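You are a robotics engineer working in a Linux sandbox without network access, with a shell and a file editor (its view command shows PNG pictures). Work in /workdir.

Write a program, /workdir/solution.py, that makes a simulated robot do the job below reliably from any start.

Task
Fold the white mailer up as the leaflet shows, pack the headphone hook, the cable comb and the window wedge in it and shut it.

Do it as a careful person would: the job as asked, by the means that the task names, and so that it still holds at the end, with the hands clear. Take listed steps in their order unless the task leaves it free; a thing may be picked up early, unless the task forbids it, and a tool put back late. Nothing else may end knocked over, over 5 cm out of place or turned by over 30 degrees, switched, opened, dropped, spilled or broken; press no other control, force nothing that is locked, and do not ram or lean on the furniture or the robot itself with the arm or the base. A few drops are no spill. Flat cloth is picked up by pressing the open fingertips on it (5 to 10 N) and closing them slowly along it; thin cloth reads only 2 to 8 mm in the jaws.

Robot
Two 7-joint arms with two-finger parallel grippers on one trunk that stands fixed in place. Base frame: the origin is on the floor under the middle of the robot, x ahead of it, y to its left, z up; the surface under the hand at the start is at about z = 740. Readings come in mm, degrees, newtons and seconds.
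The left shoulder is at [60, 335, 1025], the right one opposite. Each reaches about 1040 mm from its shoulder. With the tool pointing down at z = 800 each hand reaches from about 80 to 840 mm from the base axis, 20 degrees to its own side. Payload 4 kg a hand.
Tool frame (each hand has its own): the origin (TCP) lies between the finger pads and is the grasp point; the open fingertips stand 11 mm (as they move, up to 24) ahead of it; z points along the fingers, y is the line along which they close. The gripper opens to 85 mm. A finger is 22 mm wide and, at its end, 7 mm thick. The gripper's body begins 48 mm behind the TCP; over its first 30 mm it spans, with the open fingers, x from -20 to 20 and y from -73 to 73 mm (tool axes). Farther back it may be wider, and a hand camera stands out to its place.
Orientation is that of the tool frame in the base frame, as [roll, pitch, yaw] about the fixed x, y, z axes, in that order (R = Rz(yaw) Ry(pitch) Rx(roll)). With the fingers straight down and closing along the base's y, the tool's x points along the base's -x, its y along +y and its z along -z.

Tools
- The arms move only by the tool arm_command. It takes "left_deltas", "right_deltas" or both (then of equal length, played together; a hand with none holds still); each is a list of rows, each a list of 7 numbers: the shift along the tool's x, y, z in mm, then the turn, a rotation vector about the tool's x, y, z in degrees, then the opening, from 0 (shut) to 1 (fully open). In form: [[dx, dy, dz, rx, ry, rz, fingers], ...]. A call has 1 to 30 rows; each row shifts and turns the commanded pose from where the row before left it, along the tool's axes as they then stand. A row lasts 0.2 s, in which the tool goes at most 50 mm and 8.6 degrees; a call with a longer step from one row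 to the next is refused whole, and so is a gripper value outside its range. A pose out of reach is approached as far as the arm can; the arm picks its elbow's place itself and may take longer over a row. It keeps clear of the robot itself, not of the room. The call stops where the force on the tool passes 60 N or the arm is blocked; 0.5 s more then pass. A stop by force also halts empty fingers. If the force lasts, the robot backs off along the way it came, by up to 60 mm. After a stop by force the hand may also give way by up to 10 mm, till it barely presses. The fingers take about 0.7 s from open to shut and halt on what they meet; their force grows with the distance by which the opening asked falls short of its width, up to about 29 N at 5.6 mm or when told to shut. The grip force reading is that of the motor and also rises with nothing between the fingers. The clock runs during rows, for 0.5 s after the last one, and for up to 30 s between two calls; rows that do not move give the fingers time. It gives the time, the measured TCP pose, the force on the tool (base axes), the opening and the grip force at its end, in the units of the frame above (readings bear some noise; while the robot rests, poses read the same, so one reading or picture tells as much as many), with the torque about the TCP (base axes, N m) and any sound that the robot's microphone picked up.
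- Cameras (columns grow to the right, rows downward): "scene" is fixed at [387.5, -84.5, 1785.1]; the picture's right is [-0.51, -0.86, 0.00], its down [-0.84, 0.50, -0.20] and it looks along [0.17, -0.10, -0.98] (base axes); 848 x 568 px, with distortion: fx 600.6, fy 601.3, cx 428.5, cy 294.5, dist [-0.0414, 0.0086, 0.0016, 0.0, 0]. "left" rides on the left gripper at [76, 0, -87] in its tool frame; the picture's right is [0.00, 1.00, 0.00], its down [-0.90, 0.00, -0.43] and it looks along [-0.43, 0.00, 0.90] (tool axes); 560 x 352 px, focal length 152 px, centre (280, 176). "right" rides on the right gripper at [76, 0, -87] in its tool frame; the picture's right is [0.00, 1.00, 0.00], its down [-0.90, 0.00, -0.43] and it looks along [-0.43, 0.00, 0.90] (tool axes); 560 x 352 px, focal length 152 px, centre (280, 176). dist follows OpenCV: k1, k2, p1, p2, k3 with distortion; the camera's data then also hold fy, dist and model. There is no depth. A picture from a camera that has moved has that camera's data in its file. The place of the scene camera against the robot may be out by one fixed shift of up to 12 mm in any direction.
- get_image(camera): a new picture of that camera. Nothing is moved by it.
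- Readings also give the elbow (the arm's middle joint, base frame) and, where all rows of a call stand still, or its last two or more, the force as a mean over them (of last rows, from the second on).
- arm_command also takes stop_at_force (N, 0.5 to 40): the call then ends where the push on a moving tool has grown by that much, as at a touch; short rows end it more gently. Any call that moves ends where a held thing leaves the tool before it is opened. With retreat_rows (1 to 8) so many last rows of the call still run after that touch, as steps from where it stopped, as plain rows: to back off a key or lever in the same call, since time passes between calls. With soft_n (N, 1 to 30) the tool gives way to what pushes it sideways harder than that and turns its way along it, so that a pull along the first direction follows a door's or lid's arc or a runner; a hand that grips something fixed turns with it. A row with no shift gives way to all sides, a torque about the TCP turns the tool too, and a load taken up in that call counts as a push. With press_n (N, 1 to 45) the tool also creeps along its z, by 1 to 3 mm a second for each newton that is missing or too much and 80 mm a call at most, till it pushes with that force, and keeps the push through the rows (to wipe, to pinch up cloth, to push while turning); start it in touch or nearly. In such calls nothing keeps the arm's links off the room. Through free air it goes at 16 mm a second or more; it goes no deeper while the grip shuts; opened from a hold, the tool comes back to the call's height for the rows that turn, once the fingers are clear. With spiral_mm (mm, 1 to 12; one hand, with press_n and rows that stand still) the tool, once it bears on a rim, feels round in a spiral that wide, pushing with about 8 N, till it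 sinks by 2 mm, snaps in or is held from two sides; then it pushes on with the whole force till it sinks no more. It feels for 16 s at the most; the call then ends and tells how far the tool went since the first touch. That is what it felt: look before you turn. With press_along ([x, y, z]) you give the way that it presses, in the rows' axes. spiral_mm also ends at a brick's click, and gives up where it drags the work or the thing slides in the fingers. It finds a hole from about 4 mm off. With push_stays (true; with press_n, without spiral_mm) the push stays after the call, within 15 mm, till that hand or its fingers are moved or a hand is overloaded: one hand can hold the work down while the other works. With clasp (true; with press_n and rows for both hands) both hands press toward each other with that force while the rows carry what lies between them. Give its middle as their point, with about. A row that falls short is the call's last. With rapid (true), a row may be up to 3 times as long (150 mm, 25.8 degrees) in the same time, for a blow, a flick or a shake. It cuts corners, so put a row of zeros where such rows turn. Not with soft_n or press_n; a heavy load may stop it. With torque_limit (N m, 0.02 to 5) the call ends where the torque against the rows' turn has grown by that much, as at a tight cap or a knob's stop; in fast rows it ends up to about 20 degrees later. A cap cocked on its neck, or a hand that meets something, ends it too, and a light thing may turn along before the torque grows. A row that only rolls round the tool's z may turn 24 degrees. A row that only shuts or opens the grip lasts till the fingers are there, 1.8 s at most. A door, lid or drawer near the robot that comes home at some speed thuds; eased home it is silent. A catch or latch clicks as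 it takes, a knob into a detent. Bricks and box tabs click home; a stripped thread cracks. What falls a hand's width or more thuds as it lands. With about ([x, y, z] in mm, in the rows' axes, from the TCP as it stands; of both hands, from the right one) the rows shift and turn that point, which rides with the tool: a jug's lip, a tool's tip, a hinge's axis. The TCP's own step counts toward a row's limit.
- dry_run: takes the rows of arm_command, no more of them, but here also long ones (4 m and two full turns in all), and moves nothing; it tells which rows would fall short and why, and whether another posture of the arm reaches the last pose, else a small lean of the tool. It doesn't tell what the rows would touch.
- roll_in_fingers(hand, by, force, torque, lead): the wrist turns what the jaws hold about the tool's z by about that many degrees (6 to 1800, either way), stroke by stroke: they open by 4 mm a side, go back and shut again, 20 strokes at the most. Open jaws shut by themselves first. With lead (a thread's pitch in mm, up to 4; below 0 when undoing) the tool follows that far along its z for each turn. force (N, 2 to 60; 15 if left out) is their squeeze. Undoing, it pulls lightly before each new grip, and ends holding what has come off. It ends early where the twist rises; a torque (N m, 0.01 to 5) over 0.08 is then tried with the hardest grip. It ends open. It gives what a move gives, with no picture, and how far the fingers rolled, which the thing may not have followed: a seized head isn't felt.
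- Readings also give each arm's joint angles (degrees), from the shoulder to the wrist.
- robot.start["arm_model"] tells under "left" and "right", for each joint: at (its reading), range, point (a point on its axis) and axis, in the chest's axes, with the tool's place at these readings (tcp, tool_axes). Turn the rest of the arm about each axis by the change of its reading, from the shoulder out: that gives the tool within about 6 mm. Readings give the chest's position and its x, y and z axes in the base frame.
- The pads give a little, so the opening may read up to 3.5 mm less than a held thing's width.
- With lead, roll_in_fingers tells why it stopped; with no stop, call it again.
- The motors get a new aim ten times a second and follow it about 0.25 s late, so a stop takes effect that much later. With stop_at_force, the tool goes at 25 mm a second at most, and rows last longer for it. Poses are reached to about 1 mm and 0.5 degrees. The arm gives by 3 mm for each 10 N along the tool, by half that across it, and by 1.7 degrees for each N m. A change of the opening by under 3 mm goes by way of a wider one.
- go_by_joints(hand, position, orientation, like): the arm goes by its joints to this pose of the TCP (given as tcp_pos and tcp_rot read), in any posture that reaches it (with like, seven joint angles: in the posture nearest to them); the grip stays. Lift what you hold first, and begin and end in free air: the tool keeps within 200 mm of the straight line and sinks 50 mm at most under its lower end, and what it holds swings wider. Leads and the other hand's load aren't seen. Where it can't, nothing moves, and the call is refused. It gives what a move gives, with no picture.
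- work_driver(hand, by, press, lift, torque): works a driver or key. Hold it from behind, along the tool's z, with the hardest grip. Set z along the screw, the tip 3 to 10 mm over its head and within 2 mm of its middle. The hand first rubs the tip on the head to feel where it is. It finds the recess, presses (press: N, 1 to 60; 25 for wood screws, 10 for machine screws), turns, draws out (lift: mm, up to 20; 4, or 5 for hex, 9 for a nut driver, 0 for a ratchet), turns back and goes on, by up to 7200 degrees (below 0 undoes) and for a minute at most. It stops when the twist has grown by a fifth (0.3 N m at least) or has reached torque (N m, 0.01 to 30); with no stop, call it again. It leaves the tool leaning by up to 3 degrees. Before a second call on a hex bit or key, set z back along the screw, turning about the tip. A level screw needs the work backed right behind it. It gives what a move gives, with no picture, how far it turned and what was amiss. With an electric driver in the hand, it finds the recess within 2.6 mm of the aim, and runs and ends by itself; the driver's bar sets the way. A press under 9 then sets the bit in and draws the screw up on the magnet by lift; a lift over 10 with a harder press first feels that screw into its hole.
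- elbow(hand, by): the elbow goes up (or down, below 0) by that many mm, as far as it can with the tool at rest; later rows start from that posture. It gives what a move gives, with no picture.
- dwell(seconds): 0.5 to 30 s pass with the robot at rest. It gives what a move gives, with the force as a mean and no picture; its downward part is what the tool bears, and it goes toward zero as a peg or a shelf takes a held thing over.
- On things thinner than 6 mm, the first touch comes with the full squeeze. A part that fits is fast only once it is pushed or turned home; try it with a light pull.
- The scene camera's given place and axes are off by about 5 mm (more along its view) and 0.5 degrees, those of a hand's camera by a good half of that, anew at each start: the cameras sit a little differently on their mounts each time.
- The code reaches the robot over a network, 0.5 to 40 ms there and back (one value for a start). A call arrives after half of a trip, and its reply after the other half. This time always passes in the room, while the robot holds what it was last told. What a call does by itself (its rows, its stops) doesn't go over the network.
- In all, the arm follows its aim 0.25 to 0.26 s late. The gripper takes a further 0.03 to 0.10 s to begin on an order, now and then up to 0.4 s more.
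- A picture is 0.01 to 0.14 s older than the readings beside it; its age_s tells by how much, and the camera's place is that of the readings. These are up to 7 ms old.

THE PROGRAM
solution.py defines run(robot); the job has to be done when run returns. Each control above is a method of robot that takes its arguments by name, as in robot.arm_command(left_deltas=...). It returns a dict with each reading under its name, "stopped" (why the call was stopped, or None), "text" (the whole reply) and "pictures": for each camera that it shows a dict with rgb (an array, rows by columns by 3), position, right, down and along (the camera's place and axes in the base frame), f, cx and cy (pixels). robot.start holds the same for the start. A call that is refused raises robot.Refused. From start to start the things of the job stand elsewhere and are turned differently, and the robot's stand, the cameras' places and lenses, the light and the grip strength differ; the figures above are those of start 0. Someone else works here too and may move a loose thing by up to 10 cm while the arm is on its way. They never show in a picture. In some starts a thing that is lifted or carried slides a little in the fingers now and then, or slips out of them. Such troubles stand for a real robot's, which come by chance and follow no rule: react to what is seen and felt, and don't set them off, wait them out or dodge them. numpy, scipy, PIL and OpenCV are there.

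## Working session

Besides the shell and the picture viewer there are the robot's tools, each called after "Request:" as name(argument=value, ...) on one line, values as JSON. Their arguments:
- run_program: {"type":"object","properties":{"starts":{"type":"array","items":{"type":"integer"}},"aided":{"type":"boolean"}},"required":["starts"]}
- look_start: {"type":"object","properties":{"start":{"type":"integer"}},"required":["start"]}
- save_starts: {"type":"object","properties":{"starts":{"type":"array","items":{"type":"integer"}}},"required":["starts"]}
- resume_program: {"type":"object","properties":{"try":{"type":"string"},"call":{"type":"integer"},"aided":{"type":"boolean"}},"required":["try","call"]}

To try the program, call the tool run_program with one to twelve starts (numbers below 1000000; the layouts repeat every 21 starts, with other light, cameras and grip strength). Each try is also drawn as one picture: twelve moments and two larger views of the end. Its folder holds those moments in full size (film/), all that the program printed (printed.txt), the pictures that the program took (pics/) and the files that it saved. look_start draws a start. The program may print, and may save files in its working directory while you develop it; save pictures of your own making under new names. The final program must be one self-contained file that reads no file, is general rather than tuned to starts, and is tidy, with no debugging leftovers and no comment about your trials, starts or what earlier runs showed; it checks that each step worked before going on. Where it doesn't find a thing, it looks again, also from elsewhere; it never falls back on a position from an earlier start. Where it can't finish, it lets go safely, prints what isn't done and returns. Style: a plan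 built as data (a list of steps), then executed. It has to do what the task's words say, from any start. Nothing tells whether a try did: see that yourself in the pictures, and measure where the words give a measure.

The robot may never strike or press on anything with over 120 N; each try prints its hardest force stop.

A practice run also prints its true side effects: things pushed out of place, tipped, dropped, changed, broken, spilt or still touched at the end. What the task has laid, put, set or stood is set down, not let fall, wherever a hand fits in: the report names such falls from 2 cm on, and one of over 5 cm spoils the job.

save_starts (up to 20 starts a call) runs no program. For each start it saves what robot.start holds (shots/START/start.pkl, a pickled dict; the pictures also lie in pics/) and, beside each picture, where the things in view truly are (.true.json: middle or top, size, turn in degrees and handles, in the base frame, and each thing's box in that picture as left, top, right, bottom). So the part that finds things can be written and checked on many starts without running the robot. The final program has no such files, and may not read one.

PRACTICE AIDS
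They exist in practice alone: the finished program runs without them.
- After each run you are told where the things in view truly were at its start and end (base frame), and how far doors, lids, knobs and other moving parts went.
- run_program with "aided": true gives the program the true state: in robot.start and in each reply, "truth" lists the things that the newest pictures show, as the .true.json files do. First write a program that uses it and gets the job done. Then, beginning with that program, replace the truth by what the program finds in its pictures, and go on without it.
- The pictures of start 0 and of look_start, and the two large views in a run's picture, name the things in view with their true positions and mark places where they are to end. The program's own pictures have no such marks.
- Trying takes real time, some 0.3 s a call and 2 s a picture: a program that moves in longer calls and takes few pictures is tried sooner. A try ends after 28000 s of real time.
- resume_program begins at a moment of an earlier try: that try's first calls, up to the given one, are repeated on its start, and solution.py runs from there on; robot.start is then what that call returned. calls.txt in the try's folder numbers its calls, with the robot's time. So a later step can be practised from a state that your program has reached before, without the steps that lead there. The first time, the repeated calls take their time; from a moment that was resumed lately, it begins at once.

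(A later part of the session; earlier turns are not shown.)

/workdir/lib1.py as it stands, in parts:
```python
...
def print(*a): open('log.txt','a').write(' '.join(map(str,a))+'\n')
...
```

```bash
cd /workdir; cat src/rig.py; cat src/dev.py; cat src/main.py
```

```text
# ---------------------------------------------------------------- moving the hands
HANDS = ('left', 'right')
WIDEST = 85.0
POSTURE = {'left': [-5, 25, -40, 82, 16, 80, 140], 'right': [-30, 33, -68, 87, 30, 82, 140]}


class GiveUp(Exception):
    """A step could not be done."""


def turn_between(a, b):
    return Rot.from_matrix(a.T @ b).as_rotvec()


class Arms:
    """Both hands. A pose is (TCP position, tool axes, gap) in the base frame."""

    def __init__(self, robot):
        self.robot, self.reply = robot, robot.start
        self.aim = {}
        for hand in HANDS:
            gap = self.gap(hand)
            self.aim[hand] = (*self.measured(hand), 0.0 if gap < 4 else min(gap, WIDEST))
        self.settled, self.clicks = dict.fromkeys(HANDS, 1), 0

    def measured(self, hand):
        return (vec(*self.reply[hand + '_tcp_pos']),
                Rot.from_euler('xyz', self.reply[hand + '_tcp_rot'], degrees=True).as_matrix())

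    def gap(self, hand):
        return self.reply[hand + '_gripper_width']

    def force(self, hand):
        return vec(*self.reply[hand + '_contact_force'])

    def cut_into_rows(self, paths, step):
        """The same number of short steps for each hand, through its poses."""
        rows, at = {hand: [] for hand in paths}, dict(self.aim)
        for i in range(max(map(len, paths.values()))):
            goal = {hand: path[min(i, len(path) - 1)] for hand, path in paths.items()}
            turns = {hand: turn_between(at[hand][1], goal[hand][1]) for hand in paths}
            count = max(1, *(int(np.ceil(max(np.linalg.norm(goal[hand][0] - at[hand][0]) / step,
                                             np.degrees(np.linalg.norm(turns[hand])) / 8.4))) for hand in paths))
            for hand in paths:
                (p, R, gap), (q, _, new_gap) = at[hand], goal[hand]
                rows[hand] += [(p + f * (q - p), R @ Rot.from_rotvec(f * turns[hand]).as_matrix(),
                                gap + f * (new_gap - gap)) for f in np.arange(1, count + 1) / count]
            at.update(goal)
        return rows

    def move(self, paths, step=40, free=False, **options):
        """Take hands through lists of poses. Returns whether a touch ended the move."""
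        rows = self.cut_into_rows(paths, step)
        while any(rows.values()):
            deltas = {}
            for hand in rows:
                deltas[hand + '_deltas'] = []
                for q, Q, gap in rows[hand][:30]:
                    p, R, _ = self.aim[hand]
                    deltas[hand + '_deltas'].append(
                        [*map(float, R.T @ (q - p)), *map(float, np.degrees(turn_between(R, Q))), gap / WIDEST])
                    self.aim[hand] = (q, Q, gap)
            self.reply = self.robot.arm_command(**deltas, **options)
            text, stopped = self.reply['text'], self.reply['stopped']
            short = 'out of reach' in text
            self.clicks += text.count('click')
            if stopped or short or 'press_n' in options:
                for hand in rows:
                    self.take_over(hand, pressing=not (stopped or short))
            if short:
                raise GiveUp('a pose is out of reach')
            done = 30
            if stopped:
                if 'left the tool' not in text:
                    if 'stop_at_force' in options:
                        return True
                    raise GiveUp('the hand met something: ' + str(stopped))
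                done = int(re.search(r'row (\d+)', text).group(1))
                rest = {hand: rows[hand][min(done, len(rows[hand]) - 1):] for hand in rows}
                rows, done = self.cut_into_rows(rest, step), 0
            rows = {hand: rows[hand][done:] for hand in rows}
        if free:
            for hand in paths:
                self.trim(hand)
        return False

    def reaches(self, hand, path):
        poses = [self.aim[hand], *path]
        rows = [[*map(float, R.T @ (q - p)), *map(float, np.degrees(turn_between(R, Q))), gap / WIDEST]
                for (p, R, _), (q, Q, gap) in zip(poses, poses[1:])]
        return 'fall short' not in self.robot.dry_run(**{hand + '_deltas': rows})['text']

    def take_over(self, hand, pressing):
        """The robot has moved its aim by itself: infer it from the pose and the force."""
        p, R = self.measured(hand)
        give = R @ ((R.T @ self.force(hand)) * vec(0.6, 0.6, 0.3)) if pressing else 0
        self.aim[hand] = (p - give, self.aim[hand][1] if pressing else R, self.aim[hand][2])
        self.settled[hand] = 0

    def trim(self, hand):
        """In free air the hand stands at its aim, give or take the servo's error."""
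        self.settled[hand] += 1
        share = max(0.25, 1 / self.settled[hand])
        (p, R), (q, Q, gap) = self.measured(hand), self.aim[hand]
        self.aim[hand] = (q + share * (p - q), Q @ Rot.from_rotvec(share * turn_between(Q, R)).as_matrix(), gap)

    def untwist(self, hand):
        """Put the arm in its posture with the elbow out and the wrist free to turn inward."""
        if self.reply[hand + '_joint angles'][6] > 0:
            return
        self.reply = self.robot.go_by_joints(hand=hand, position=self.reply[hand + '_tcp_pos'],
                                             orientation=self.reply[hand + '_tcp_rot'], like=POSTURE[hand])
        self.take_over(hand, pressing=False)

    def swing(self, hand, goal):
        """Poses up to the goal that turn about the vertical the way the wrist allows."""
        sense = 1 if hand == 'right' else -1

        def heading_and_lean(R):
            axis = np.cross(-Z, R[:, 2])
            lean = axis * np.arccos(np.clip(-R[2, 2], -1, 1)) / max(np.linalg.norm(axis), 1e-9)
            x = Rot.from_rotvec(-lean).apply(R[:, 0])
            return (sense * np.degrees(np.arctan2(x[1], -x[0])) + 70) % 360 - 70, lean

        (p, R, _), (q, Q, gap) = self.aim[hand], goal
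        (a, lean_a), (b, lean_b) = heading_and_lean(R), heading_and_lean(Q)
        poses = []
        for f in np.linspace(0, 1, 7)[1:] if abs(b - a) > 100 else [1.0]:
            heading = sense * (a + f * (b - a))
            lean = Rot.from_rotvec(lean_a + f * (lean_b - lean_a)).as_matrix()
            poses.append((p + f * (q - p), lean @ down(vec(-cos(heading), sin(heading), 0)), gap))
        return poses


class Bench:
    """The hands, named by the side of the mailer that they work on (+1, -1) and moved in its frame."""

    def __init__(self, robot):
        self.robot, self.arms = robot, Arms(robot)
        self.origin, self.axes, self.angles = np.zeros(3), np.eye(3), {}
        self.hands, self.items = {1: 'right', -1: 'left'}, {}

    def pose(self, tip, axes, gap=0.0, at=(0, 0, 0)):
        """The pose that puts the fingertips' middle, or the point `at` from it in tool axes, at `tip`."""
        R = self.axes @ axes
        return self.origin + self.axes @ vec(*tip) - R @ (Z * tip_ahead(gap) + vec(*at)), R, gap

    def shifted(self, side, shift=(0, 0, 0), gap=None):
        p, R, old_gap = self.arms.aim[self.hands[side]]
        return p + self.axes @ vec(*shift), R, old_gap if gap is None else gap

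    def tip(self, side, at=(0, 0, 0)):
        hand = self.hands[side]
        p, R = self.arms.measured(hand)
        return self.axes.T @ (p + R @ (Z * tip_ahead(self.arms.gap(hand)) + vec(*at)) - self.origin)

    def force(self, side):
        return self.axes.T @ self.arms.force(self.hands[side])

    def move(self, paths, **options):
        return self.arms.move({self.hands[side]: path for side, path in paths.items()}, **options)

    def travel(self, goals):
        self.move({side: self.arms.swing(self.hands[side], goal) for side, goal in goals.items()}, step=48, free=True)

    def push(self, side, path, newtons, direction, **options):
        """Follow a path while pushing along a direction with a steady force."""
        along = self.arms.aim[self.hands[side]][1].T @ self.axes @ unit(direction)
        self.move({side: path}, press_n=newtons, press_along=list(map(float, along)), **options)

    def touch_down(self, side, reach=16):
        if not self.move({side: [self.shifted(side, -Z * reach)]}, step=3, stop_at_force=4):
            raise GiveUp('nothing is under the fingers')

    def hold_down(self, side, newtons=25, brace=0):
        """Press on the card and keep pressing; `brace` newtons of pull toward the front meet a push that is to come."""
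        self.push(side, [self.shifted(side)] * 6, newtons, -Z, push_stays=True)
        if brace:
            self.push(side, [self.shifted(side, V * (self.force(side)[1] - brace) / 1.6)] * 2, newtons, -Z, step=4, push_stays=True)


# ---------------------------------------------------------------- development hooks
import time, pickle, json, traceback
np.set_printoptions(precision=1, suppress=True, linewidth=200)
TRUE = {'front wall': 'front', 'back wall': 'back', 'lid': 'lid', 'tuck flap': 'tuck'}
for _s in ('left', 'right'):
    for _a, _b in (('front ear', 'front ear'), ('back ear', 'back ear'), ('outer wall', 'outer'), ('wall top', 'top'), ('inner wall', 'inner'), ('lid wing', 'wing')):
        TRUE[f'{_s} {_a}'] = f'{_b} {_s[0].upper()}'
def short(n): return ''.join(w[0] for w in n.split()) if ' ' in n else n[0].upper()
def log(*a): open('log.txt', 'a').write(' '.join(map(str, a)) + '\n')
class Spy:
    def __init__(s, robot):
        s.r = robot; s.start = robot.start; s.n = 0; s.th = {}; s.fresh = set(); s.b = None; s.Refused = robot.Refused; s.see(robot.start); s.t0 = time.time()
    def see(s, r):
        t = r.get('truth')
        if t is None: return
        if isinstance(t, dict): t = t.get('things', t)
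        for x in t: s.th[x['name']] = x; s.fresh.add(x['name'])
    def __getattr__(s, name):
        def call(**kw):
            r = getattr(s.r, name)(**kw)
            if name == 'dry_run':
                s.n += 1
                if 'every row' not in r['text']: log('DRY', r['text'][:120])
                return r
            s.n += 1; s.see(r)
            if name != 'get_image' and s.b is not None and s.b.hands:
                import sys
                f = sys._getframe(1)
                while f.f_code.co_name in ('move', 'push', 'travel', '<dictcomp>', 'hold_down', 'touch_down') and f.f_back: f = f.f_back
                b = s.b; old = b.arms.reply; b.arms.reply = r
                o = f"{s.n} {f.f_code.co_name[:12]} t={r['time_s']:.0f}"
                for side, h in b.hands.items():
                    if h + '_deltas' in kw or name != 'arm_command':
                        o += f" |{'+' if side > 0 else '-'} {b.tip(side)} e{b.axes.T @ (b.arms.measured(h)[0] - b.arms.aim[h][0])} F{b.force(side)} g{b.arms.gap(h):.0f}"
                b.arms.reply = old
                extra = [l for l in r['text'].split('\n') if not l.startswith(('left_', 'right_', 'time_s', 'chest', 'left joints', 'right joints'))]
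                log(' '.join(o.split()), *[e[:18] if e.startswith('stopped in row') and 'as much' in e else e for e in extra])
            return r
        return call
def true_look(b, label='', expect={}, cams=('left', 'right'), place=True):
    b.angles.update(expect); s = b.robot; s.fresh = set(); pics = {}
    for c in cams: pics[c] = s.get_image(camera=c)['pictures'][c]
    m = s.th['white mailer']
    for k, v in TRUE.items():
        if 'white mailer ' + k in s.fresh: b.angles[v] = s.th['white mailer ' + k]['now']
    log(s.n, 'LOOK', label, ' '.join(f"{short(v)}={b.angles[v]:.0f}" for k, v in TRUE.items() if 'white mailer ' + k in s.fresh and abs(b.angles[v]) > 1.5), '|', m['centre'], m['yaw'], m['tilt'], '' if 'white mailer' in s.fresh else 'STALE', '?' + ','.join(short(v) for k, v in TRUE.items() if 'white mailer ' + k not in s.fresh and abs(b.angles.get(v, 0)) > 5), f'({time.time() - s.t0:.0f}s)')
    pickle.dump(dict(pics=pics, label=label, truth={k: s.th[k] for k in s.fresh}, angles=dict(b.angles), reply={k: v for k, v in b.arms.reply.items() if k.startswith(('left_', 'right_'))}), open(f'look{s.n:03d}.pkl', 'wb'))
    if place: true_place(b)
def true_place(b):
    m = b.robot.th['white mailer']; b.origin = vec(*m['centre'][:2], 739.8); b.axes = rot(Z, m['yaw'])
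def true_bench(robot, n=0):
    spy = Spy(robot); spy.n = n; b = Bench(spy); spy.b = b
    if 'white mailer' not in spy.th:
        for c in ('left', 'right', 'scene'): spy.get_image(camera=c)
    true_place(b)
    return b
Bench.look = true_look
def peek(b, label):
    old = dict(b.angles); true_look(b, label, place=False); b.angles = old
Bench.peek = peek
def true_find(b, name):
    if (type(b.robot.r).__name__ == 'Fake') and name in b.items: return
    if not (type(b.robot.r).__name__ == 'Fake'):
        b.robot.fresh = set()
        for c in ('left', 'scene') if 'comb' in name else ('right', 'scene'):
            b.robot.get_image(camera=c)
            if name in b.robot.fresh: break
        t = b.robot.th[name]; log('FIND', name, t['centre'], t['yaw'], t['tilt'], name in b.robot.fresh)
    for n in GRIPS:
        if n in b.robot.th and (n == name or n not in b.items) and np.linalg.norm(vec(*b.robot.th[n]["centre"]) - b.origin) > 100: t = b.robot.th[n]; b.items[n] = (vec(*t['centre']), rot(Z, t['yaw']))
Bench.find = true_find


def run(robot):
    b = true_bench(robot)
    try:
        for h in HANDS: b.arms.untwist(h)
        turn_blank(b)
        lift_front(b)
        crease_front(b)
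        lift_back(b)
        crease_back(b)
        make_room(b, 1)
        spread_walls(b, -1)
        fold_ears(b, 1)
        lift_off(b, -1)
        spread_walls(b, 1)
        fold_ears(b, -1)
        lift_off(b, 1)
        hold_front(b, 1)
        raise_side(b, -1)
        leave_side(b, -1)
        let_go(b, 1)
        hold_front(b, -1)
        raise_side(b, 1)
        bend_inner(b, 1)
        leave_inner(b, 1)
        right_back_wall(b, 1)
        roll_side(b, 1)
        latch_side(b, 1)
        hold_side(b, 1)
        lift_side_again(b, -1)
        bend_inner(b, -1)
        latch_side(b, -1)
        leave_walls(b)
        for name in GRIPS: pack(b, name)
        press_wall(b, -1)
        fold_tuck(b, 1)
        fold_wing(b, 1)
        leave_wall(b, -1)
        press_wall(b, 1)
        fold_wing(b, -1)
        shut_lid(b, -1)
        leave_wall(b, 1)
        b.look('end', {}, ('left', 'right', 'scene'))
    except Exception:
        log(traceback.format_exc()[-400:])
```

```bash
cd /workdir; cat src/steps.py
```

```text
# ---------------------------------------------------------------- folding
def named(panel, side):
    return f"{panel} {'R' if side > 0 else 'L'}"


def drag(b, middle, heading, pivot, radius):
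    """Both hands press lightly on the card and take it one stroke toward a place and a heading of its u axis."""
    turn = np.clip((heading - np.degrees(np.arctan2(b.axes[1, 0], b.axes[0, 0])) + 180) % 360 - 180, -56, 56)
    start, goal = b.origin + b.axes @ pivot, vec(*middle[:2], b.origin[2])
    spoke = b.axes @ U if radius > 120 else rot(Z, -turn / 2) @ -V

    def pose(side, share, height):
        R = down(vec(-cos(30), side * sin(30), 0), 0, -side * 15)
        tip = start + share * (goal - start) + rot(Z, share * turn) @ spoke * side * radius + Z * height
        return tip - R @ Z * tip_ahead(0), R, 0.0

    b.travel({side: pose(side, 0, 110) for side in b.hands})
    b.move({side: [pose(side, 0, 12)] for side in b.hands}, free=True)
    for side in b.hands:
        b.move({side: [b.shifted(side, -Z * 14)]}, step=3, stop_at_force=3)
    depth = {side: b.tip(side)[2] - 2.5 for side in b.hands}
    b.move({side: [pose(side, share, depth[side]) for share in np.linspace(0, 1, 9)] for side in b.hands}, step=12)
    b.move({side: [pose(side, 1, 25), pose(side, 1, 110)] for side in b.hands}, free=True)
    b.origin, b.axes = goal - rot(Z, turn) @ b.axes @ pivot, rot(Z, turn) @ b.axes
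    b.look('dragged')


def turn_blank(b):
    pivot = vec(0, 45, 0)
    middle = b.origin + b.axes @ pivot - vec(45, 0, 0)
    while b.axes[1, 0] > -cos(33):
        drag(b, middle, -90, pivot, 95)


def ready(b, side, gap=0.0):
    """A pose beside the mailer from which the hand's camera sees it."""
    return b.pose((side * 215, -75, 170), down(-side * U - V, side * 15, -10), gap)


def lift_front(b):
    s = b.pusher = -1 if (b.origin - b.axes @ V * 120)[1] < 0 else 1
    u, lifter, holder, at = s * 28, down(-V, 0, 1), down(V, -s * 22, 2), (-11, 0, 0)
    b.travel({-s: b.pose((-s * 40, 30, 110), holder), s: b.pose((s * 70, -115, 110), lifter)})
    b.move({-s: [b.pose((u, 18, 50), holder), b.pose((u, 18, 14), holder)],
            s: [b.pose((u, -116, 40), lifter), b.pose((u, -105, 11), lifter, at=at)]}, free=True)
    b.hold_down(-s, 29, 7.5)
    b.touch_down(s)
    low = b.tip(s, at)[2] - 3.0
    b.move({s: [b.shifted(s, Z * 3), b.shifted(s, (0, -24, 3)), b.pose((u, -129, low), lifter, at=at)]}, step=12)
    b.push(s, [b.shifted(s, V * min(3 * row, 12)) for row in range(1, 10)], 17, V)
    edge = b.tip(s, at)[1]
    for start, end in ((0, 21), (21, 48)):
        b.push(s, [b.shifted(s, 63 * vec(0, cos(start) - cos(a), sin(a) - sin(start))) for a in span(start, end, 3)], 16, V)
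        b.peek('lifting')
        if b.tip(s, at)[1] > edge + 63 * (1 - cos(end)) + 9:
            break
    b.move({s: [b.shifted(s, (0, -28, -2)), b.shifted(s, (0, -54, -8))]}, free=True)
    b.move({-s: [b.shifted(-s, (0, 5, 26)), b.pose((u, 40, 20), holder)]}, free=True)
    b.look('front lifted', {'front': 20})
    if b.angles['front'] < 12:
        raise GiveUp('the front wall did not come up')


def crease_front(b, over=144, hold=6):
    s = b.pusher
    u, wedge, holder, at = s * 28, down(-V, 0, -20), down(V, -s * 22, 2), (-11, 0, 0)

    def path(angles, slack=0):
        tips = [spot({'front': a}, 'front', u, -102.4) if a >= 70 else
                spot({'front': a}, 'front', u, -119.4) - 17 * vec(0, -sin(20), cos(20)) for a in angles]
        return [b.pose(np.maximum(tip - V * slack, (-999, -999, 10.5)), wedge, at=at) for tip in tips]

    b.move({-s: [b.pose((u, 40, 14), holder)], s: path([15], 14)}, free=True)
    b.hold_down(-s)
    b.move({s: path(span(20, over, 9))})
    b.robot.dwell(seconds=hold)
    b.peek('front over')
    b.move({s: path(span(over, 90, 12)) + path([80], 14)})
    b.angles['front'] = 84
    b.move({-s: [b.shifted(-s, (0, 0, 25)), b.shifted(-s, (-s * 58, -10, 100))],
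            s: [b.shifted(s, (0, -10, 25)), b.shifted(s, (s * 120, -10, 80))]}, free=True)
    b.look('front done')


def grip_front(b, side, lean, other):
    """The hand takes the front wall between its fingers and sets it upright."""
    axes, top = down(-side * U, side * lean), -56.4 - 45 * cos(b.angles['front'])
    b.travel({side: b.pose((side * 42, top, 100), axes, 45), -side: other})
    b.move({side: [b.pose((side * 42, top, 26), axes, 45)]}, free=True)
    b.move({side: [b.pose((side * 42, np.interp(gap, [12, 45], [-56.4, top]), 26), axes, gap) for gap in (32, 20, 8, 0, 0)]})
    b.angles['front'] = 90


def release_front(b, side):
    axes = b.axes.T @ b.arms.aim[b.hands[side]][1]
    b.move({side: [b.shifted(side, Z * 3, 14), b.shifted(side, Z * 8, 36), b.shifted(side, Z * 8 - axes @ Z * 70, 36)]}, free=True)


def carried(b, side, turn, pivot, shift=(0, 0, 0)):
    """The hand's pose after a turn about a point and a shift, both in the mailer's frame."""
    p, R, gap = b.arms.aim[b.hands[side]]
    turn, pivot = b.axes @ turn @ b.axes.T, b.origin + b.axes @ vec(*pivot)
    return pivot + turn @ (p - pivot) + b.axes @ vec(*shift), turn @ R, gap


def slide(b, side, x):
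    """The hand slides the mailer by its front wall till it stands square before the robot, at this distance."""
    turn = -90 - np.degrees(np.arctan2(b.axes[1, 0], b.axes[0, 0]))
    shift = b.axes.T @ (vec(x, np.clip(b.origin[1], -15, 15), b.origin[2]) - b.origin)
    if abs(turn) > 3 or np.linalg.norm(shift) > 8:
        b.move({side: [carried(b, side, rot(Z, f * turn), (0, 0, 0), f * shift) for f in np.linspace(0, 1, 8)]}, step=20)
        b.origin, b.axes = b.origin + b.axes @ shift, rot(Z, turn) @ b.axes
    b.look('slid')


def under_lid(b, s, angle, load=1.0):
    """The pose in which the shut fingers, coming from the side, bear on the lid's outer face."""
    axes = down(-s * U, s * np.interp(angle, [30, 90], [62, 52]), np.interp(angle, [20, 90, 140], [-5, 22, 12]))
    return b.pose(against({'back': angle, 'lid': 6 * load}, 'lid', s * 66, 163, axes), axes)


def lift_back(b, up_to=84):
    s = b.pusher
    axes, holder = down(-s * U, s * 62, -5), down(s * U, -s * 20, -15)
    grip_front(b, -s, -10, ready(b, s))
    slide(b, -s, np.clip(545, b.origin[0] - 70, b.origin[0] - 10 - 40 * abs(b.axes[0, 0])))
    b.travel({s: b.pose((s * 200, 130, 110), axes)})
    level = b.shifted(-s)
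    b.move({-s: [carried(b, -s, rot(-s * V, a), (-s * 160, 0, 0)) for a in (6, 12, 18)],
            s: [b.pose((s * 175, 160, 70), axes)]})
    b.peek('tilted')
    b.move({s: [b.pose((s * 140, 162, 52), axes), b.pose((s * 66, 165, 17), axes)]}, step=25)
    b.move({-s: [carried(b, -s, rot(s * V, 7), (-s * 160, 0, 0))]}, step=10)
    release_front(b, -s)
    b.peek('on finger')
    b.move({-s: [b.pose((-s * 30, 5, 110), holder), b.pose((-s * 30, 5, 40), holder)]})
    b.move({-s: [b.pose((-s * 30, 5, 10), holder)]}, step=8)
    b.hold_down(-s, 22)
    b.peek('held')
    b.move({s: [under_lid(b, s, a) for a in span(20, up_to, 8)]})
    b.peek('back up')
    b.move({s: [under_lid(b, s, a, np.interp(a, [44, up_to], [0, 1])) for a in span(up_to, 36, 12)]})
    b.angles['back'] = 44
    b.move({-s: [b.shifted(-s, (0, 0, 25)), b.shifted(-s, (-s * 30, -10, 100))]}, free=True)
    b.look('back lifted')
    if b.angles['back'] < 28:
        raise GiveUp('the back wall did not come up')


def crease_back(b, over=158, hold=8):
    s = b.pusher
    holder = down(s * U, -s * 40, 0)
    b.move({-s: [b.pose((-s * 180, 0, 100), holder, WIDEST), b.pose((-s * 180, 0, 19), holder, WIDEST)]}, free=True)
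    b.hold_down(-s)
    b.move({s: [under_lid(b, s, a, np.interp(a, [44, 84], [0, 1])) for a in span(40, over, 8)]})
    b.robot.dwell(seconds=hold)
    b.peek('back over')
    b.move({s: [under_lid(b, s, a, np.interp(a, [85, over], [0, 1])) for a in span(over, 70, 12)]})
    b.angles.update(back=84, lid=11)
    b.move({-s: [b.shifted(-s, (0, 0, 25)), b.shifted(-s, (0, -20, 130)), ready(b, -s)],
            s: [b.shifted(s, (s * 100, 20, 40)), b.shifted(s, (s * 140, -70, 70)), ready(b, s)]}, step=48, free=True)
    b.look('back done')


def make_room(b, side):
    """With the lid off the table there is room to slide the mailer out to where both hands work best."""
    if b.origin[0] < 532:
        grip_front(b, side, 27, ready(b, -side))
        slide(b, side, 552)
        let_go(b, side)


def hold_front(b, side):
    """The hand grips the front wall and presses the mailer on the table by it."""
    grip_front(b, side, 27, ready(b, -side))
    slide(b, side, max(b.origin[0], 535))
    b.level = b.shifted(side)
    b.move({side: [b.shifted(side, -Z * 5)]})


def let_go(b, side):
    release_front(b, side)
    b.travel({side: ready(b, side), -side: ready(b, -side)})


def spread_walls(b, s):
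    """The open hand presses on the floor; its knuckles keep the front and back walls, and so the wings, leaning outward."""
    axes = down(-s * U, s * 22)
    b.travel({s: b.pose((s * 45, -25, 115), axes, 80), -s: ready(b, -s)})
    b.move({s: [b.pose((s * 45, 4, 95), axes, 80), b.pose((s * 45, 4, 16), axes, 80)]}, step=25, free=True)
    b.hold_down(s, 16)
    b.angles.update(front=min(b.angles['front'], 75), back=66)
    b.look('spread')


def lift_off(b, s):
    b.move({s: [b.shifted(s, Z * 20), b.shifted(s, (s * 10, -4, 85)), b.shifted(s, (s * 20, -35, 115))]}, free=True)
    b.travel({s: ready(b, s), -s: ready(b, -s)})


def right_back_wall(b, s):
    """Push the back wall upright by the lid."""
    first = under_lid(b, s, 46, 0)
    outside = (first[0] + b.axes @ vec(s * 110, 0, 45), *first[1:])
    b.travel({s: outside})
    b.move({s: [first]}, free=True)
    b.move({s: [under_lid(b, s, a, 0.5) for a in span(60, 93, 8)]})
    b.move({s: [under_lid(b, s, 64, 0), outside, ready(b, s)]}, step=48, free=True)
    b.angles['back'] = 88
    b.look('back upright')


# For each ear, by its angle: the height of the push, the camera's turn toward the middle, the lean along u and v.
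EAR_SWEEPS = {'back ear': ([0, 40, 80, 160], [28, 24, 20, 20], [30] * 4, [57, 57, 52, 36], [18, 6, -18, -24]),
              'front ear': ([0, 60, 110, 150], [24, 22, 22, 22], [17, 6, 0, 0], [32, 32, 32, 28], [-28, -20, -10, 0])}


def ear_pose(b, side, ear, angle, shift=(0, 0, 0)):
    height, turn, lean_u, lean_v = (np.interp(angle, EAR_SWEEPS[ear][0], row) for row in EAR_SWEEPS[ear][1:])
    axes = down(-V * cos(turn) - side * U * sin(turn), side * lean_u, lean_v)
    name, v = named(ear, side), (56.4 + height) * (1 if ear == 'back ear' else -1)
    tip = against({**b.angles, name: angle}, name, side * (90 + np.interp(angle, [0, 60], [42, 38])), v, axes)
    return b.pose(tip + vec(*shift), axes)


def fold_ears(b, side, over=160):
    for ear, back in (('back ear', 1), ('front ear', -1)):
        name = named(ear, side)
        first = min(0, b.angles.get(name, 0))
        path = [ear_pose(b, side, ear, first, (side * 75, back * 10, 60)),
                ear_pose(b, side, ear, first, (side * 30, back * 16, 5)),
                ear_pose(b, side, ear, first, (0, back * 14, 0))]
        b.move({side: path}, free=True)
        b.move({side: [ear_pose(b, side, ear, a) for a in span(first, over, 12)]})
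        b.robot.dwell(seconds=2)
        b.peek(ear + ' over')
        b.move({side: [ear_pose(b, side, ear, a) for a in span(over, 80, 20)]})
        b.angles[name] = 90
        b.move({side: [ear_pose(b, side, ear, 80, (side * 45, 0, 35))]}, free=True)
    b.move({side: [b.shifted(side, (side * 20, 0, 70))]}, free=True)
    b.look('ears done')


def side_angles(side, outer, bend=0.0):
    top = np.interp(bend, [0, 30, 90, 140, 180], [0, 15, 63, 50, 65])
    return {named('outer', side): outer, named('top', side): top, named('inner', side): bend - top}


def pincer(b, s, inner_tip, lean, gap, back=6):
    """The open hand astride a side wall, given by the inner finger's tip."""
    axes = down(-V, s * lean, -back)
    return b.pose(inner_tip + s * gap / 2 * vec(cos(lean), 0, -s * sin(lean)), axes, gap)


def astride(b, s, bend, leaning=0.0):
    """One finger bears on the inner wall, the other keeps the outer wall upright."""
    lean = np.interp(bend, [52, 90, 135, 172], [25, 22, 14, 0])
    tip = spot(side_angles(s, 90, bend), named('inner', s), s * 209, 2 + 36 * leaning, -np.interp(bend, [52, 100], [3, 0]))
    return pincer(b, s, tip + Z * 3 * leaning, lean, max(0, np.interp(bend, [52, 100], [116, 96]) - s * tip[0]) / cos(lean), 6 + 27 * leaning)


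def under_side(b, s, outer, bend):
    """The shut fingers bear on the inner wall's outer face."""
    turn, lean, back = (np.interp(bend, [16, 52], ends) for ends in ([90, 0], [55, 25], [0, -6]))
    axes = down(-V * cos(turn) - s * U * sin(turn), s * lean, back)
    return b.pose(against(side_angles(s, outer, bend), named('inner', s), s * 206, 0, axes), axes)


def raise_side(b, s):
    axes = down(-s * U, s * 55, 0)
    b.travel({s: b.pose((s * 280, -5, 100), axes)})
    b.move({-s: [b.level]})
    b.move({-s: [carried(b, -s, rot(-s * V, a), (-s * 105, 0, 0)) for a in (4, 8, 11)],
            s: [b.pose((s * 258, -5, 55), axes)]}, step=20)
    b.move({s: [b.pose((s * 204, -5, 22), axes)]}, step=20)
    b.move({-s: [(b.level[0] - Z * 5, *b.level[1:])], s: [under_side(b, s, 16, 8)]}, step=8)
    b.move({s: [under_side(b, s, a, 14) for a in span(20, 90, 8)]})


def leave_side(b, s):
    b.robot.dwell(seconds=3)
    b.move({s: [under_side(b, s, 70, 5), under_side(b, s, 40, 0)]})
    b.angles.update(side_angles(s, 48))
    b.move({s: [b.shifted(s, (s * 45, 0, 10)), b.shifted(s, (s * 55, -50, 70)), ready(b, s)]}, free=True)
    b.look('side done')


def bend_inner(b, s):
    b.move({s: [under_side(b, s, 90, a) for a in span(16, 52, 4)]})
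    b.peek('bent')
    b.move({s: [astride(b, s, 52)] * 2}, step=8)
    b.peek('opened')
    b.move({s: [astride(b, s, a) for a in span(59, 140, 7)]})


def leave_inner(b, s):
    b.robot.dwell(seconds=3)
    b.peek('half down')
    b.move({s: [astride(b, s, 115), pincer(b, s, vec(s * 48, 0, 75), 20, 80), pincer(b, s, vec(s * 85, 0, 125), 25, 80)]}, step=12)
    b.angles.update(side_angles(s, 50, 100))
    b.move({s: [b.shifted(s, (s * 50, -20, 30)), ready(b, s)]}, free=True)
    b.look('inner bent')


def roll_side(b, s):
    def pushing(outer):
        lean, gap = np.interp(outer, [45, 90], [55, 20]), np.interp(outer, [45, 90], [80, 56])
        tip = spot(side_angles(s, outer), named('outer', s), s * 135, 0, -1)
        return pincer(b, s, tip - s * gap * vec(cos(lean), 0, -s * sin(lean)), lean, gap)

    first = pushing(45)
    b.travel({s: (first[0] + b.axes @ vec(s * 60, 0, 40), *first[1:])})
    b.move({s: [(first[0] + b.axes @ vec(s * 30, 0, 0), *first[1:])]}, free=True)
    b.move({s: [pushing(a) for a in span(45, 90, 8)]}, step=15)
    b.peek('pushed up')
    b.move({s: [astride(b, s, a) for a in span(105, 140, 7)]})


def lift_side_again(b, s):
    first = under_side(b, s, 28, 0)
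    b.travel({s: (first[0] + b.axes @ vec(s * 70, 0, 25), *first[1:])})
    b.move({s: [first]}, free=True)
    b.move({s: [under_side(b, s, a, np.interp(a, [45, 65], [0, 14])) for a in span(35, 90, 8)]})
    b.peek('up again')


def latch_side(b, s):
    """Astride the doubled wall, the hand leans back and its palm presses the wall's top down till the tabs click."""
    axes, clicks = down(-V, 0, -33), b.arms.clicks
    b.peek('half down')
    b.move({s: [astride(b, s, a, np.interp(a, [140, 158], [0, 1])) for a in span(143, 176, 3)]})
    b.peek('down')
    b.move({s: [b.pose((s * 90.3, 41, 20), axes, 12), b.pose((s * 90.3, 41, 12), axes, 12), b.pose((s * 90.3, 41, 12), axes, 6)]}, step=5)
    for newtons in (24, 35, 41, 45):
        b.push(s, [b.shifted(s)] * 8, newtons, -Z, push_stays=True)
        if newtons > 30 and b.arms.clicks >= clicks + 2:
            break
    b.move({s: [b.shifted(s, gap=30)] * 2})
    b.angles.update({named(panel, s): 90 for panel in ('outer', 'top', 'inner')})
    b.move({s: [b.pose((s * 90.3, 33, 30), axes, 30)]}, step=8, free=True)
    b.look('latched')


def hold_side(b, s):
    """The hand that is astride a side wall grips it, keeping the lid back with its body; the other lets go."""
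    b.move({s: [b.pose((s * 90.3, 24, 32), down(-V, 0, 0), gap) for gap in (30, 0, 0)]}, step=10)
    release_front(b, -s)
    b.travel({-s: ready(b, -s)})
    b.look('side held')


def leave_walls(b):
    b.move({s: [b.shifted(s, gap=30), b.shifted(s, (0, -15, 15), 30), b.shifted(s, (0, -40, 65), 30)] for s in b.hands}, free=True)
    b.travel({s: ready(b, s) for s in b.hands})
    b.look('walls done')


# ---------------------------------------------------------------- packing
# name: (point and width of the grip across it, of the grip along it, its place in the mailer along u)
GRIPS = {'window wedge': ((-10, -2.6), 27, (0, -10), 70, 53),
         'cable comb': ((0, 0), 26, (0, 0), 68, -53),
         'headphone hook': ((6, 0), 40, (0, 10), 70, 0)}


def shoulder(b, side):
    return vec(60, -side * 335 if b.hands[1] == 'right' else side * 335, 1025)


def clear_of_mailer(b, pose):
    """The least distance between the hand and the mailer that stands with its lid up."""
    p, R, gap = pose
    balls = np.array([(0, s * y, z, r) for s in (1, -1) for y, z, r in ((gap / 2 + 26, -15, 15), (52, -55, 24))]
                     + [(0, 0, -90, 42), (0, 0, -170, 50), (80, 0, -95, 28), (45, 0, -170, 45)], float)
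    at = (p + balls[:, :3] @ R.T - b.origin) @ b.axes
    blocks = (((-95, -58, 0), (95, 62, 66)), ((-136, 45, 66), (136, 70, 170)), ((-80, 40, 170), (80, 75, 230)))
    return min((np.linalg.norm(at - np.clip(at, *block), axis=1) - balls[:, 3]).min() for block in blocks)


def grasp_pose(b, side, name, choices):
    """The first pose round the thing, of these (lengthwise, lean toward the camera), that is free and in reach."""
    middle, axes = b.items[name]
    for lengthwise, lean in choices:
        point, width = GRIPS[name][2:4] if lengthwise else GRIPS[name][:2]
        tip = middle + axes @ vec(*point, 0)
        tip[2] = b.origin[2] + 3.5 + 11 * sin(abs(lean))
        toward = (shoulder(b, side) - tip) * vec(1, 1, 0)
        first = axes @ (V if lengthwise else U)
        for camera in sorted((first, -first), key=lambda way: -way @ toward):
            heading = np.degrees(np.arctan2(-side * np.cross(toward, camera)[2], toward @ camera))
            R = rot(np.cross(Z, camera), lean) @ down(camera)
            pose = tip - R @ Z * tip_ahead(width), R, width
            above = pose[0] - R @ Z * 110, R, width
            if (not -160 < heading < -22 and np.linalg.norm(tip - 330 * R @ Z + Z * 50 - shoulder(b, side)) < 724
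                    and min(clear_of_mailer(b, pose), clear_of_mailer(b, above)) > 4
                    and b.arms.reaches(b.hands[side], b.arms.swing(b.hands[side], above) + [pose])):
                return pose
    return None


def pick(b, side, pose):
    p, R, width = pose
    wide = min(WIDEST, width + 30)
    b.travel({side: (p - R @ Z * 110, R, wide)})
    b.move({side: [(p, R, wide)]}, step=25, free=True)
    b.move({side: [(p, R, width + 4), (p, R, 0.0), (p, R, 0.0)]})
    b.move({side: [(p + Z * 40, R, 0.0)]}, step=20)
    if b.arms.gap(b.hands[side]) < 8:
        raise GiveUp('it is not in the fingers')


def set_down(b, side, pose):
    """Lower the held thing along the last stretch till it stands, and open the fingers a little."""
    p, R, _ = pose
    b.move({side: [(p + Z * 7, R, 0.0)]}, step=20)
    b.move({side: [(p - Z * 4, R, 0.0)]}, step=3, stop_at_force=3)
    gap = min(WIDEST, b.arms.gap(b.hands[side]) + 11)
    b.move({side: [b.shifted(side, Z * 1, gap)] * 2})
    b.move({side: [b.shifted(side, b.axes.T @ R @ Z * -20), b.shifted(side, b.axes.T @ R @ Z * -110)]}, free=True)


def bring_near(b, side, name):
    """Set a thing that lies too far off for a plain grip down nearer to the shoulder."""
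    middle, axes = b.items[name]
    toward = (shoulder(b, side) - middle) * vec(1, 1, 0)
    pose = grasp_pose(b, side, name, [(lengthwise, sign * lean) for lean in range(0, 50, 8)
                                      for lengthwise in (False, True) for sign in (1, -1)])
    if pose is None:
        raise GiveUp(f'the {name} is out of reach')
    others = [place for other, (place, _) in b.items.items() if other != name]
    spots = [middle + toward - rot(Z, turn) @ unit(toward) * r for r in (670, 630, 590) for turn in (0, -5, 5, -10, 10)]
    shift = max(spots, key=lambda p: min(110, np.linalg.norm(p - b.origin) - 110, *(np.linalg.norm(p - q) for q in others))) - middle
    pick(b, side, pose)
    b.move({side: [(pose[0] + shift + Z * 40, pose[1], 0.0)]})
    set_down(b, side, (pose[0] + shift, *pose[1:]))
    b.items[name] = (middle + shift, axes)


def pack(b, name):
    b.find(name)
    side = 1 if (b.items[name][0] - b.origin) @ b.axes @ U > 0 else -1
    plain = [(False, lean) for lean in (10, 0, 20)]
    pose = grasp_pose(b, side, name, plain)
    if pose is None:
        bring_near(b, side, name)
        b.find(name)
        pose = grasp_pose(b, side, name, plain)
    p, R, width = pose
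    middle, lean, u = b.items[name][0], np.degrees(np.arccos(-R[2, 2])), GRIPS[name][4]
    tilt = -np.sign(u) * 22
    axes = rot(V, tilt) @ down(-V, 0, -lean)
    along = (p + R @ Z * tip_ahead(width) - middle) @ unit(R[:, 0] * vec(1, 1, 0))
    goal = b.pose((u, lean / 3 - 4 - along, CARD + 3.5 + 11 * sin(lean) + (width / 2 + 2) * sin(abs(tilt))), axes, width)
    pick(b, side, (p, R, width))
    b.move({side: [(p - R @ Z * 110, R, 0.0)]})
    b.travel({side: (goal[0] + b.axes @ vec(side * 170 - u, -25, 100), b.axes @ down(-V, 0, -lean), 0.0)})
    b.move({side: [(goal[0] + b.axes @ vec(0, -25, 100), goal[1], 0.0), (goal[0] + b.axes @ vec(0, -4, 60), goal[1], 0.0)]}, free=True)
    set_down(b, side, goal)
    b.travel({side: ready(b, side)})
    del b.items[name]
    b.look('packed')


# ---------------------------------------------------------------- shutting
def press_wall(b, s):
    """The shut fingers, leaning clear of the lid's way, press on a side wall's top."""
    axes = down(-V, s * 35, -8)
    b.travel({s: b.pose((s * 135, -15, 110), axes), -s: ready(b, -s)})
    b.move({s: [b.pose((s * 97, -5, 80), axes), b.pose((s * 89.5, -5, 72), axes)]}, step=20, free=True)
    b.hold_down(s, 24)
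    b.look('wall pressed')


def leave_wall(b, s):
    b.move({s: [b.shifted(s, (s * 5, 0, 14)), b.shifted(s, (s * 60, -15, 40)), ready(b, s)]}, free=True)


def on_tuck(b, s, lid, tuck, gap=0.0, off=0.0):
    """The fingers round the tuck flap's corner, from the side."""
    angles = {**b.angles, 'lid': lid, 'tuck': tuck}
    x, z = vec(-s * sin(25), cos(25), 0), vec(-s * cos(25), -sin(25), 0)
    axes = placements(angles)['tuck'][0] @ np.stack([x, np.cross(z, x), z], 1)
    return b.pose(spot(angles, 'tuck', s * 54, 257, CARD / 2) - axes @ Z * off, axes, gap)


def fold_tuck(b, s, over=114):
    lid = b.angles['lid']
    b.travel({s: on_tuck(b, s, lid, 0, 50, 90)})
    b.move({s: [on_tuck(b, s, lid, 0, 50)]}, step=25, free=True)
    b.move({s: [on_tuck(b, s, lid, 0, gap) for gap in (25, 0, 0)]})
    b.peek('tuck held')
    b.move({s: [on_tuck(b, s, lid - np.interp(a, [50, over], [0, 11]), a) for a in span(0, over, 8)]})
    b.robot.dwell(seconds=2)
    b.peek('tuck over')
    b.move({s: [on_tuck(b, s, lid - np.interp(a, [62, over], [0, 11]), a) for a in span(over, 62, 8)]})
    b.move({s: [on_tuck(b, s, lid, 62, 30), on_tuck(b, s, lid, 62, 30), on_tuck(b, s, lid, 62, 30, 90)]}, free=True)
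    b.angles['tuck'] = 62
    b.look('tuck done')


def wing_pose(b, s, angle, giving, shift=(0, 0, 0)):
    """The shut fingers on the wing's outer face. The lid gives way: forward at first, backward at last."""
    axes, angles = down(-V, s * 50, np.interp(angle, [0, 90, 170], [12, -12, -42])), {**b.angles, named('wing', s): angle}
    if giving:
        angles.update(back=np.interp(angle, [70, 150], [91, 87]), lid=np.interp(angle, [50, 160], [17, 0]))
    return b.pose(against(angles, named('wing', s), s * 123, 178, axes) + vec(*shift), axes)


def fold_wing(b, s, over=170):
    b.travel({s: wing_pose(b, s, 0, False, (s * 75, 22, 20))})
    b.move({s: [wing_pose(b, s, 0, False, (0, 22, 0))]}, free=True)
    b.move({s: [wing_pose(b, s, a, True) for a in span(12, over, 12)]})
    b.robot.dwell(seconds=3)
    b.peek('wing over')
    b.move({s: [wing_pose(b, s, a, True) for a in span(over, 85, 20)] + [wing_pose(b, s, 85, True, (s * 50, -10, 10)), ready(b, s)]}, free=True)
    b.angles[named('wing', s)] = 95
    b.look('wing done')


def on_lid(b, s, lid, back, gap=80, lean=0, tuck=None, shift=(0, 0, 0)):
    """The open hand over the lid's edge: its far fingertip bears on the lid, so far `back` from the tuck flap.
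    With an angle for that flap, the near fingertip bears on it."""
    angles = {'back': 91, 'lid': lid, 'tuck': tuck or 0}
    far = spot(angles, 'lid', s * 12, 228.7 - back)
    if tuck:
        across = far - spot(angles, 'tuck', s * 12, 268)
        gap, lean = np.linalg.norm(across), np.degrees(np.arctan2(across[2], across[1]))
    return b.pose(far - gap / 2 * vec(0, cos(lean), sin(lean)) + vec(*shift), down(-s * U, 0, -lean), gap)


def shut_lid(b, s):
    lid = b.angles['lid'] + b.angles['back'] - 91
    b.travel({s: on_lid(b, s, lid, 22, 84, 8, shift=(s * 60, 8, 80))})
    b.move({s: [on_lid(b, s, lid, 22, 84, 8, shift=(0, 8, 70)), on_lid(b, s, lid, 22, 84, 8, shift=(0, 10, 0))]}, step=25, free=True)
    b.move({s: [on_lid(b, s, a, np.interp(a, [20, 51], [22, 15]), 84, np.interp(a, [20, 51], [8, -3])) for a in span(lid, 51, 5)]})
    b.move({s: [on_lid(b, s, 51, 15, gap, -3) for gap in (70, 54)]})
    b.peek('lid half down')
    b.move({s: [on_lid(b, s, 51, np.interp(a, [55, 118], [15, 36]), tuck=a) for a in span(55, 118, 5)]})
    b.peek('tuck in')
    b.move({s: [on_lid(b, s, a, 36, tuck=118) for a in span(51, 66, 3)]})
    b.peek('entered')
    b.move({s: [on_lid(b, s, a, 36, gap, lean) for a, gap, lean in ((66, 46, 28), (67, 54, 18), (68, 62, 10))]})
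    b.peek('freed')
    b.move({s: [on_lid(b, s, a, np.interp(a, [68, 84], [36, 16]), 62, np.interp(a, [68, 80], [10, 3])) for a in span(70, 91, 3)]})
    b.robot.dwell(seconds=5)
    b.peek('down')
    b.move({s: [b.shifted(s, Z * 4), b.shifted(s, Z * 10), b.shifted(s, Z * 20), b.shifted(s, (s * 30, -10, 90)), ready(b, s)]}, free=True)
    b.angles.update(lid=90, tuck=90)
    b.look('shut')
```

```bash
cd /workdir; cat tmp/show.py tmp/sheet.py tmp/zoom.py; cat tmp/rect.py | head -40; ls runs; cat shots/14/pics/000_scene.true.json | head -c 1500; ls shots/14/pics
```

```text
import sys,pickle,cv2,numpy as np
# show.py run n1 n2 ... -> tmp/o.png
rows=[]
for n in sys.argv[2:]:
    d=pickle.load(open(f'/workdir/runs/{sys.argv[1]}/look{int(n):03d}.pkl','rb'))
    im=np.hstack([cv2.resize(d['pics'][c]['rgb'],(560,352)) for c in d['pics']])[...,::-1].copy()
    cv2.putText(im,f"{n} {d['label']}",(5,20),0,.6,(0,255,255),2); rows.append(im)
w=max(r.shape[1] for r in rows)
cv2.imwrite('/workdir/tmp/o.png',np.vstack([np.pad(r,((0,0),(0,w-r.shape[1]),(0,0))) for r in rows]))
import sys,pickle,cv2,numpy as np
# sheet.py run:n ... -> tmp/o.png (2 columns of pairs)
rows=[]
for a in sys.argv[1:]:
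    r,n=a.split(':'); d=pickle.load(open(f'/workdir/runs/{r}/look{int(n):03d}.pkl','rb'))
    im=np.hstack([cv2.resize(d['pics'][c]['rgb'],(476,299),interpolation=cv2.INTER_AREA) for c in list(d['pics'])[:2]])[...,::-1].copy()
    cv2.putText(im,f"{a} {d['label']}",(5,20),0,.6,(0,255,255),2); rows.append(im)
if len(rows)%2: rows.append(rows[0]*0)
cv2.imwrite('/workdir/tmp/o.png',np.vstack([np.hstack(rows[i:i+2]) for i in range(0,len(rows),2)]))
import sys,pickle,cv2,numpy as np
# zoom.py run n cam x0 y0 x1 y1 [more groups n cam ...]
run=sys.argv[1]; a=sys.argv[2:]; ims=[]
for i in range(0,len(a),6):
    d=pickle.load(open(f'/workdir/runs/{run}/look{int(a[i]):03d}.pkl','rb')); x0,y0,x1,y1=map(int,a[i+2:i+6])
    im=d['pics'][a[i+1]]['rgb'][y0:y1,x0:x1,::-1]; k=420/im.shape[0]; ims.append(cv2.resize(im,None,fx=k,fy=k,interpolation=cv2.INTER_CUBIC)[:420])
cv2.imwrite('/workdir/tmp/o.png',np.hstack(ims))
import json,pickle,numpy as np,cv2
def proj(cam,P):
    P=np.asarray(P,float)-np.asarray(cam['position'])
    x=P@cam['right']/(P@cam['along']); y=P@cam['down']/(P@cam['along'])
    if 'dist' in cam:
        k1,k2,p1,p2,k3=cam['dist']; r2=x*x+y*y; k=1+k1*r2+k2*r2**2+k3*r2**3
        x,y=x*k+2*p1*x*y+p2*(r2+2*x*x), y*k+p1*(r2+2*y*y)+2*p2*x*y
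    return np.stack([cam['cx']+cam['f']*x,cam['cy']+cam.get('fy',cam['f'])*y],-1)
ims=[]
for i in range(21):
    st=pickle.load(open(f'shots/{i}/start.pkl','rb')); cam=st['pictures']['scene']
    x,y=np.meshgrid(np.arange(1100,200,-3),np.arange(500,-500,-3),indexing='ij')
    p=proj(cam,np.stack([x,y,x*0+740],-1)).astype(np.float32)
    im=cv2.remap(cam['rgb'],p[...,0],p[...,1],cv2.INTER_AREA)
    for X in range(300,1100,100): cv2.line(im,(0,(1100-X)//3),(14,(1100-X)//3),(0,255,255),1)
    cv2.putText(im,str(i),(20,20),0,0.7,(255,255,0),2); ims.append(im)
ims+= [ims[0]*0]*3
cv2.imwrite('tmp/rect.png',np.vstack([np.hstack(ims[r*6:r*6+6]) for r in range(4)])[...,::-1])
003_start9
004_start9
005_start9
006_start9
007_start9
008_start9
009_start9
010_start9
011_start9
012_start9
013_start9
014_start9
015_start9
016_start12
016_start14
016_start8
016_start9
017_start14
017_start9
018_start9
019_start14
019_start9
020_start9
021_start12
021_start14
021_start5
021_start9
022_start12
023_start12
023_start5
023_start9
024_start12
024_start9
025_start12
025_start9
026_start9
027_start14
027_start9
028_start14
029_start14
030_start14
031_start14
032_start14
033_start14
034_start14
035_start14
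036_start14
037_start14
038_start14
039_start14
040_start14
041_start14
042_start14
043_start14
044_start14
045_start14
{"time_s": 0.0, "things": [{"name": "white mailer", "centre": [574.0, -22.0, 741.0], "size": [186.0, 113.0, 3.0], "yaw": -93.0, "tilt": 0, "foot_top_z": [740.0, 743.0], "box": [369, 307, 475, 390]}, {"name": "headphone hook", "centre": [887.0, -226.0, 748.0], "size": [70.0, 40.0, 16.0], "yaw": 110.0, "tilt": 0, "foot_top_z": [740.0, 756.0], "box": [441, 160, 480, 190]}, {"name": "white mailer inside", "top": [578.0, -23.0, 743.0], "size": [142.0, 86.0], "yaw": -93.0}, {"name": "cable comb", "centre": [852.0, 176.0, 748.0], "size": [68.0, 26.0, 16.0], "yaw": -141.0, "tilt": 0, "foot_top_z": [740.0, 756.0], "box": [265, 240, 301, 269]}, {"name": "window wedge", "centre": [709.0, -256.0, 748.0], "size": [70.0, 32.0, 16.0], "yaw": -105.0, "tilt": 0, "foot_top_z": [740.0, 756.0], "box": [487, 238, 524, 255]}, {"name": "white mailer right inner wall", "centre": [564.0, -216.0, 741.0], "handles": [[562.0, -239.0, 741.0]], "moves": "turns", "axis": [-1.0, 0.05, 0.0], "pivot": [565.0, -185.0, 741.0], "now": 0.0, "shut_open": [90.0, 0.0], "box": [491, 290, 535, 349]}, {"name": "white mailer right wall top", "centre": [566.0, -182.0, 741.0], "moves": "turns", "axis": [-1.0, 0.05, 0.0], "pivot": [566.0, -178.0, 741.0], "now": 0.0, "shut_open": [90.0, 0.0], "box": [487, 298, 507, 350]}, {"name": "white mailer left inner wall", "centre": [585.0, 171.0, 741.0], "handles": [[586.0, 195.0, 741.0]], "moves": "turns", "axis": [1.0, -0.05, 0.0], "pivot": [583.0, 140.0, 741.0], "now": 0.0, "shut_000_left.json
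000_left.png
000_left.true.json
000_right.json
000_right.png
000_right.true.json
000_scene.json
000_scene.png
000_scene.true.json
```

```bash
cd /workdir; python3 - <<'E'
import pickle,glob,re
for d in sorted(glob.glob('runs/0[2-4]*')):
    fs=sorted(glob.glob(d+'/look*.pkl'))
    o=[]
    for f in fs:
        try:
            L=pickle.load(open(f,'rb')); o.append(f"{f[-7:-4]}:{L['label']}")
        except Exception as e: o.append('ERR')
    if int(d[5:8])>=27: print(d[5:], ', '.join(o))
E
```

```text
027_start14 010:lifting, 013:lifting, 017:front lifted, 023:front over, 027:front done, 033:slid, 037:tilted, 042:on finger, 047:held, 050:back up, 054:back lifted, 060:back over, 064:back done, 070:slid, 076:back ear over, 083:front ear over, 088:ears done, 095:slid, 101:back ear over, 108:front ear over, 113:ears done, 118:raised, 124:side up, 128:side done, 135:slid, 141:raised, 147:side up, 151:side done, 156:flat on top, 159:half down, 162:down, 165:squeezed, 169:rolled, 176:slid, 182:flat on top, 185:half down, 188:down, 191:squeezed, 195:rolled, 200:end
027_start9 
028_start14 006:back over, 010:back done, 011:back?, 017:slid, 023:back ear over, 030:front ear over, 035:ears done, 042:slid, 048:back ear over, 055:front ear over, 060:ears done, 065:raised, 071:side up, 075:side done, 082:slid, 088:raised, 094:side up, 098:side done, 103:flat on top, 106:half down, 109:down, 112:squeezed, 116:rolled, 119:end
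029_start14 
030_start14 
031_start14 008:back ear over, 015:front ear over, 020:ears done, 027:slid, 033:back ear over, 040:front ear over, 045:ears done, 050:raised, 056:side up, 060:side done, 067:slid, 073:raised, 079:side up, 083:side done, 089:back upright, 094:flat on top, 098:half down, 101:down, 104:squeezed, 108:rolled, 111:end
032_start14 008:back ear over, 015:front ear over, 020:ears done, 027:slid, 033:back ear over, 040:front ear over, 045:ears done, 050:raised, 056:side up, 060:side done, 068:slid, 074:raised, 080:side up, 084:side done, 090:back upright, 095:flat on top, 098:half down, 101:down, 104:squeezed, 108:rolled, 111:end
033_start14 005:spread, 010:back ear over, 017:front ear over, 022:ears done, 030:spread, 035:back ear over, 042:front ear over, 047:ears done, 056:slid, 062:raised, 068:side up, 072:side done, 079:slid, 085:raised, 091:side up, 095:side done, 101:back upright, 106:flat on top
034_start14 144:slid, 154:bent, 157:opened, 161:half down, 165:inner bent, 171:back upright, 176:pushed up, 179:half down, 182:down, 185:squeezed, 189:rolled, 192:end
035_start14 189:dragged, 192:dragged, 195:loose, 198:leaned, 201:palm 16, 204:palm 13, 207:palm 10, 210:palm 7, 213:up, 216:open
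036_start14 201:leaned, 204:palm 12, 207:palm 8, 210:palm 4, 213:palm 0, 216:palm -4, 219:palm -8, 222:up, 225:open
037_start14 216:squeezed, 219:more, 222:more, 225:more, 228:loose, 231:squeezed, 234:open
038_start14 201:leaned, 204:squeezed, 207:15, 210:22, 213:28, 216:34, 219:open
039_start14 222:latched, 227:side held, 232:up again, 235:bent, 238:opened, 241:half down, 244:down
040_start14 251:latched, 255:walls done, 270:packed
041_start14 293:packed
042_start14 311:low, 339:packed, 344:wall pressed, 349:tuck held
043_start14 353:tuck over, 357:tuck done, 363:wing over, 367:wing done, 373:wall pressed, 379:wing over, 383:wing done, 388:lid half down, 391:tuck in, 394:entered, 397:freed, 401:down, 404:shut, 408:end
044_start14 363:wing over, 366:wing done, 372:wall pressed, 378:wing over, 381:wing done, 386:lid half down, 389:tuck in, 392:entered, 395:freed, 398:down, 401:shut, 405:end
045_start14 387:lid half down, 391:tuck in, 394:entered, 397:freed, 401:down, 404:shut, 409:end
```

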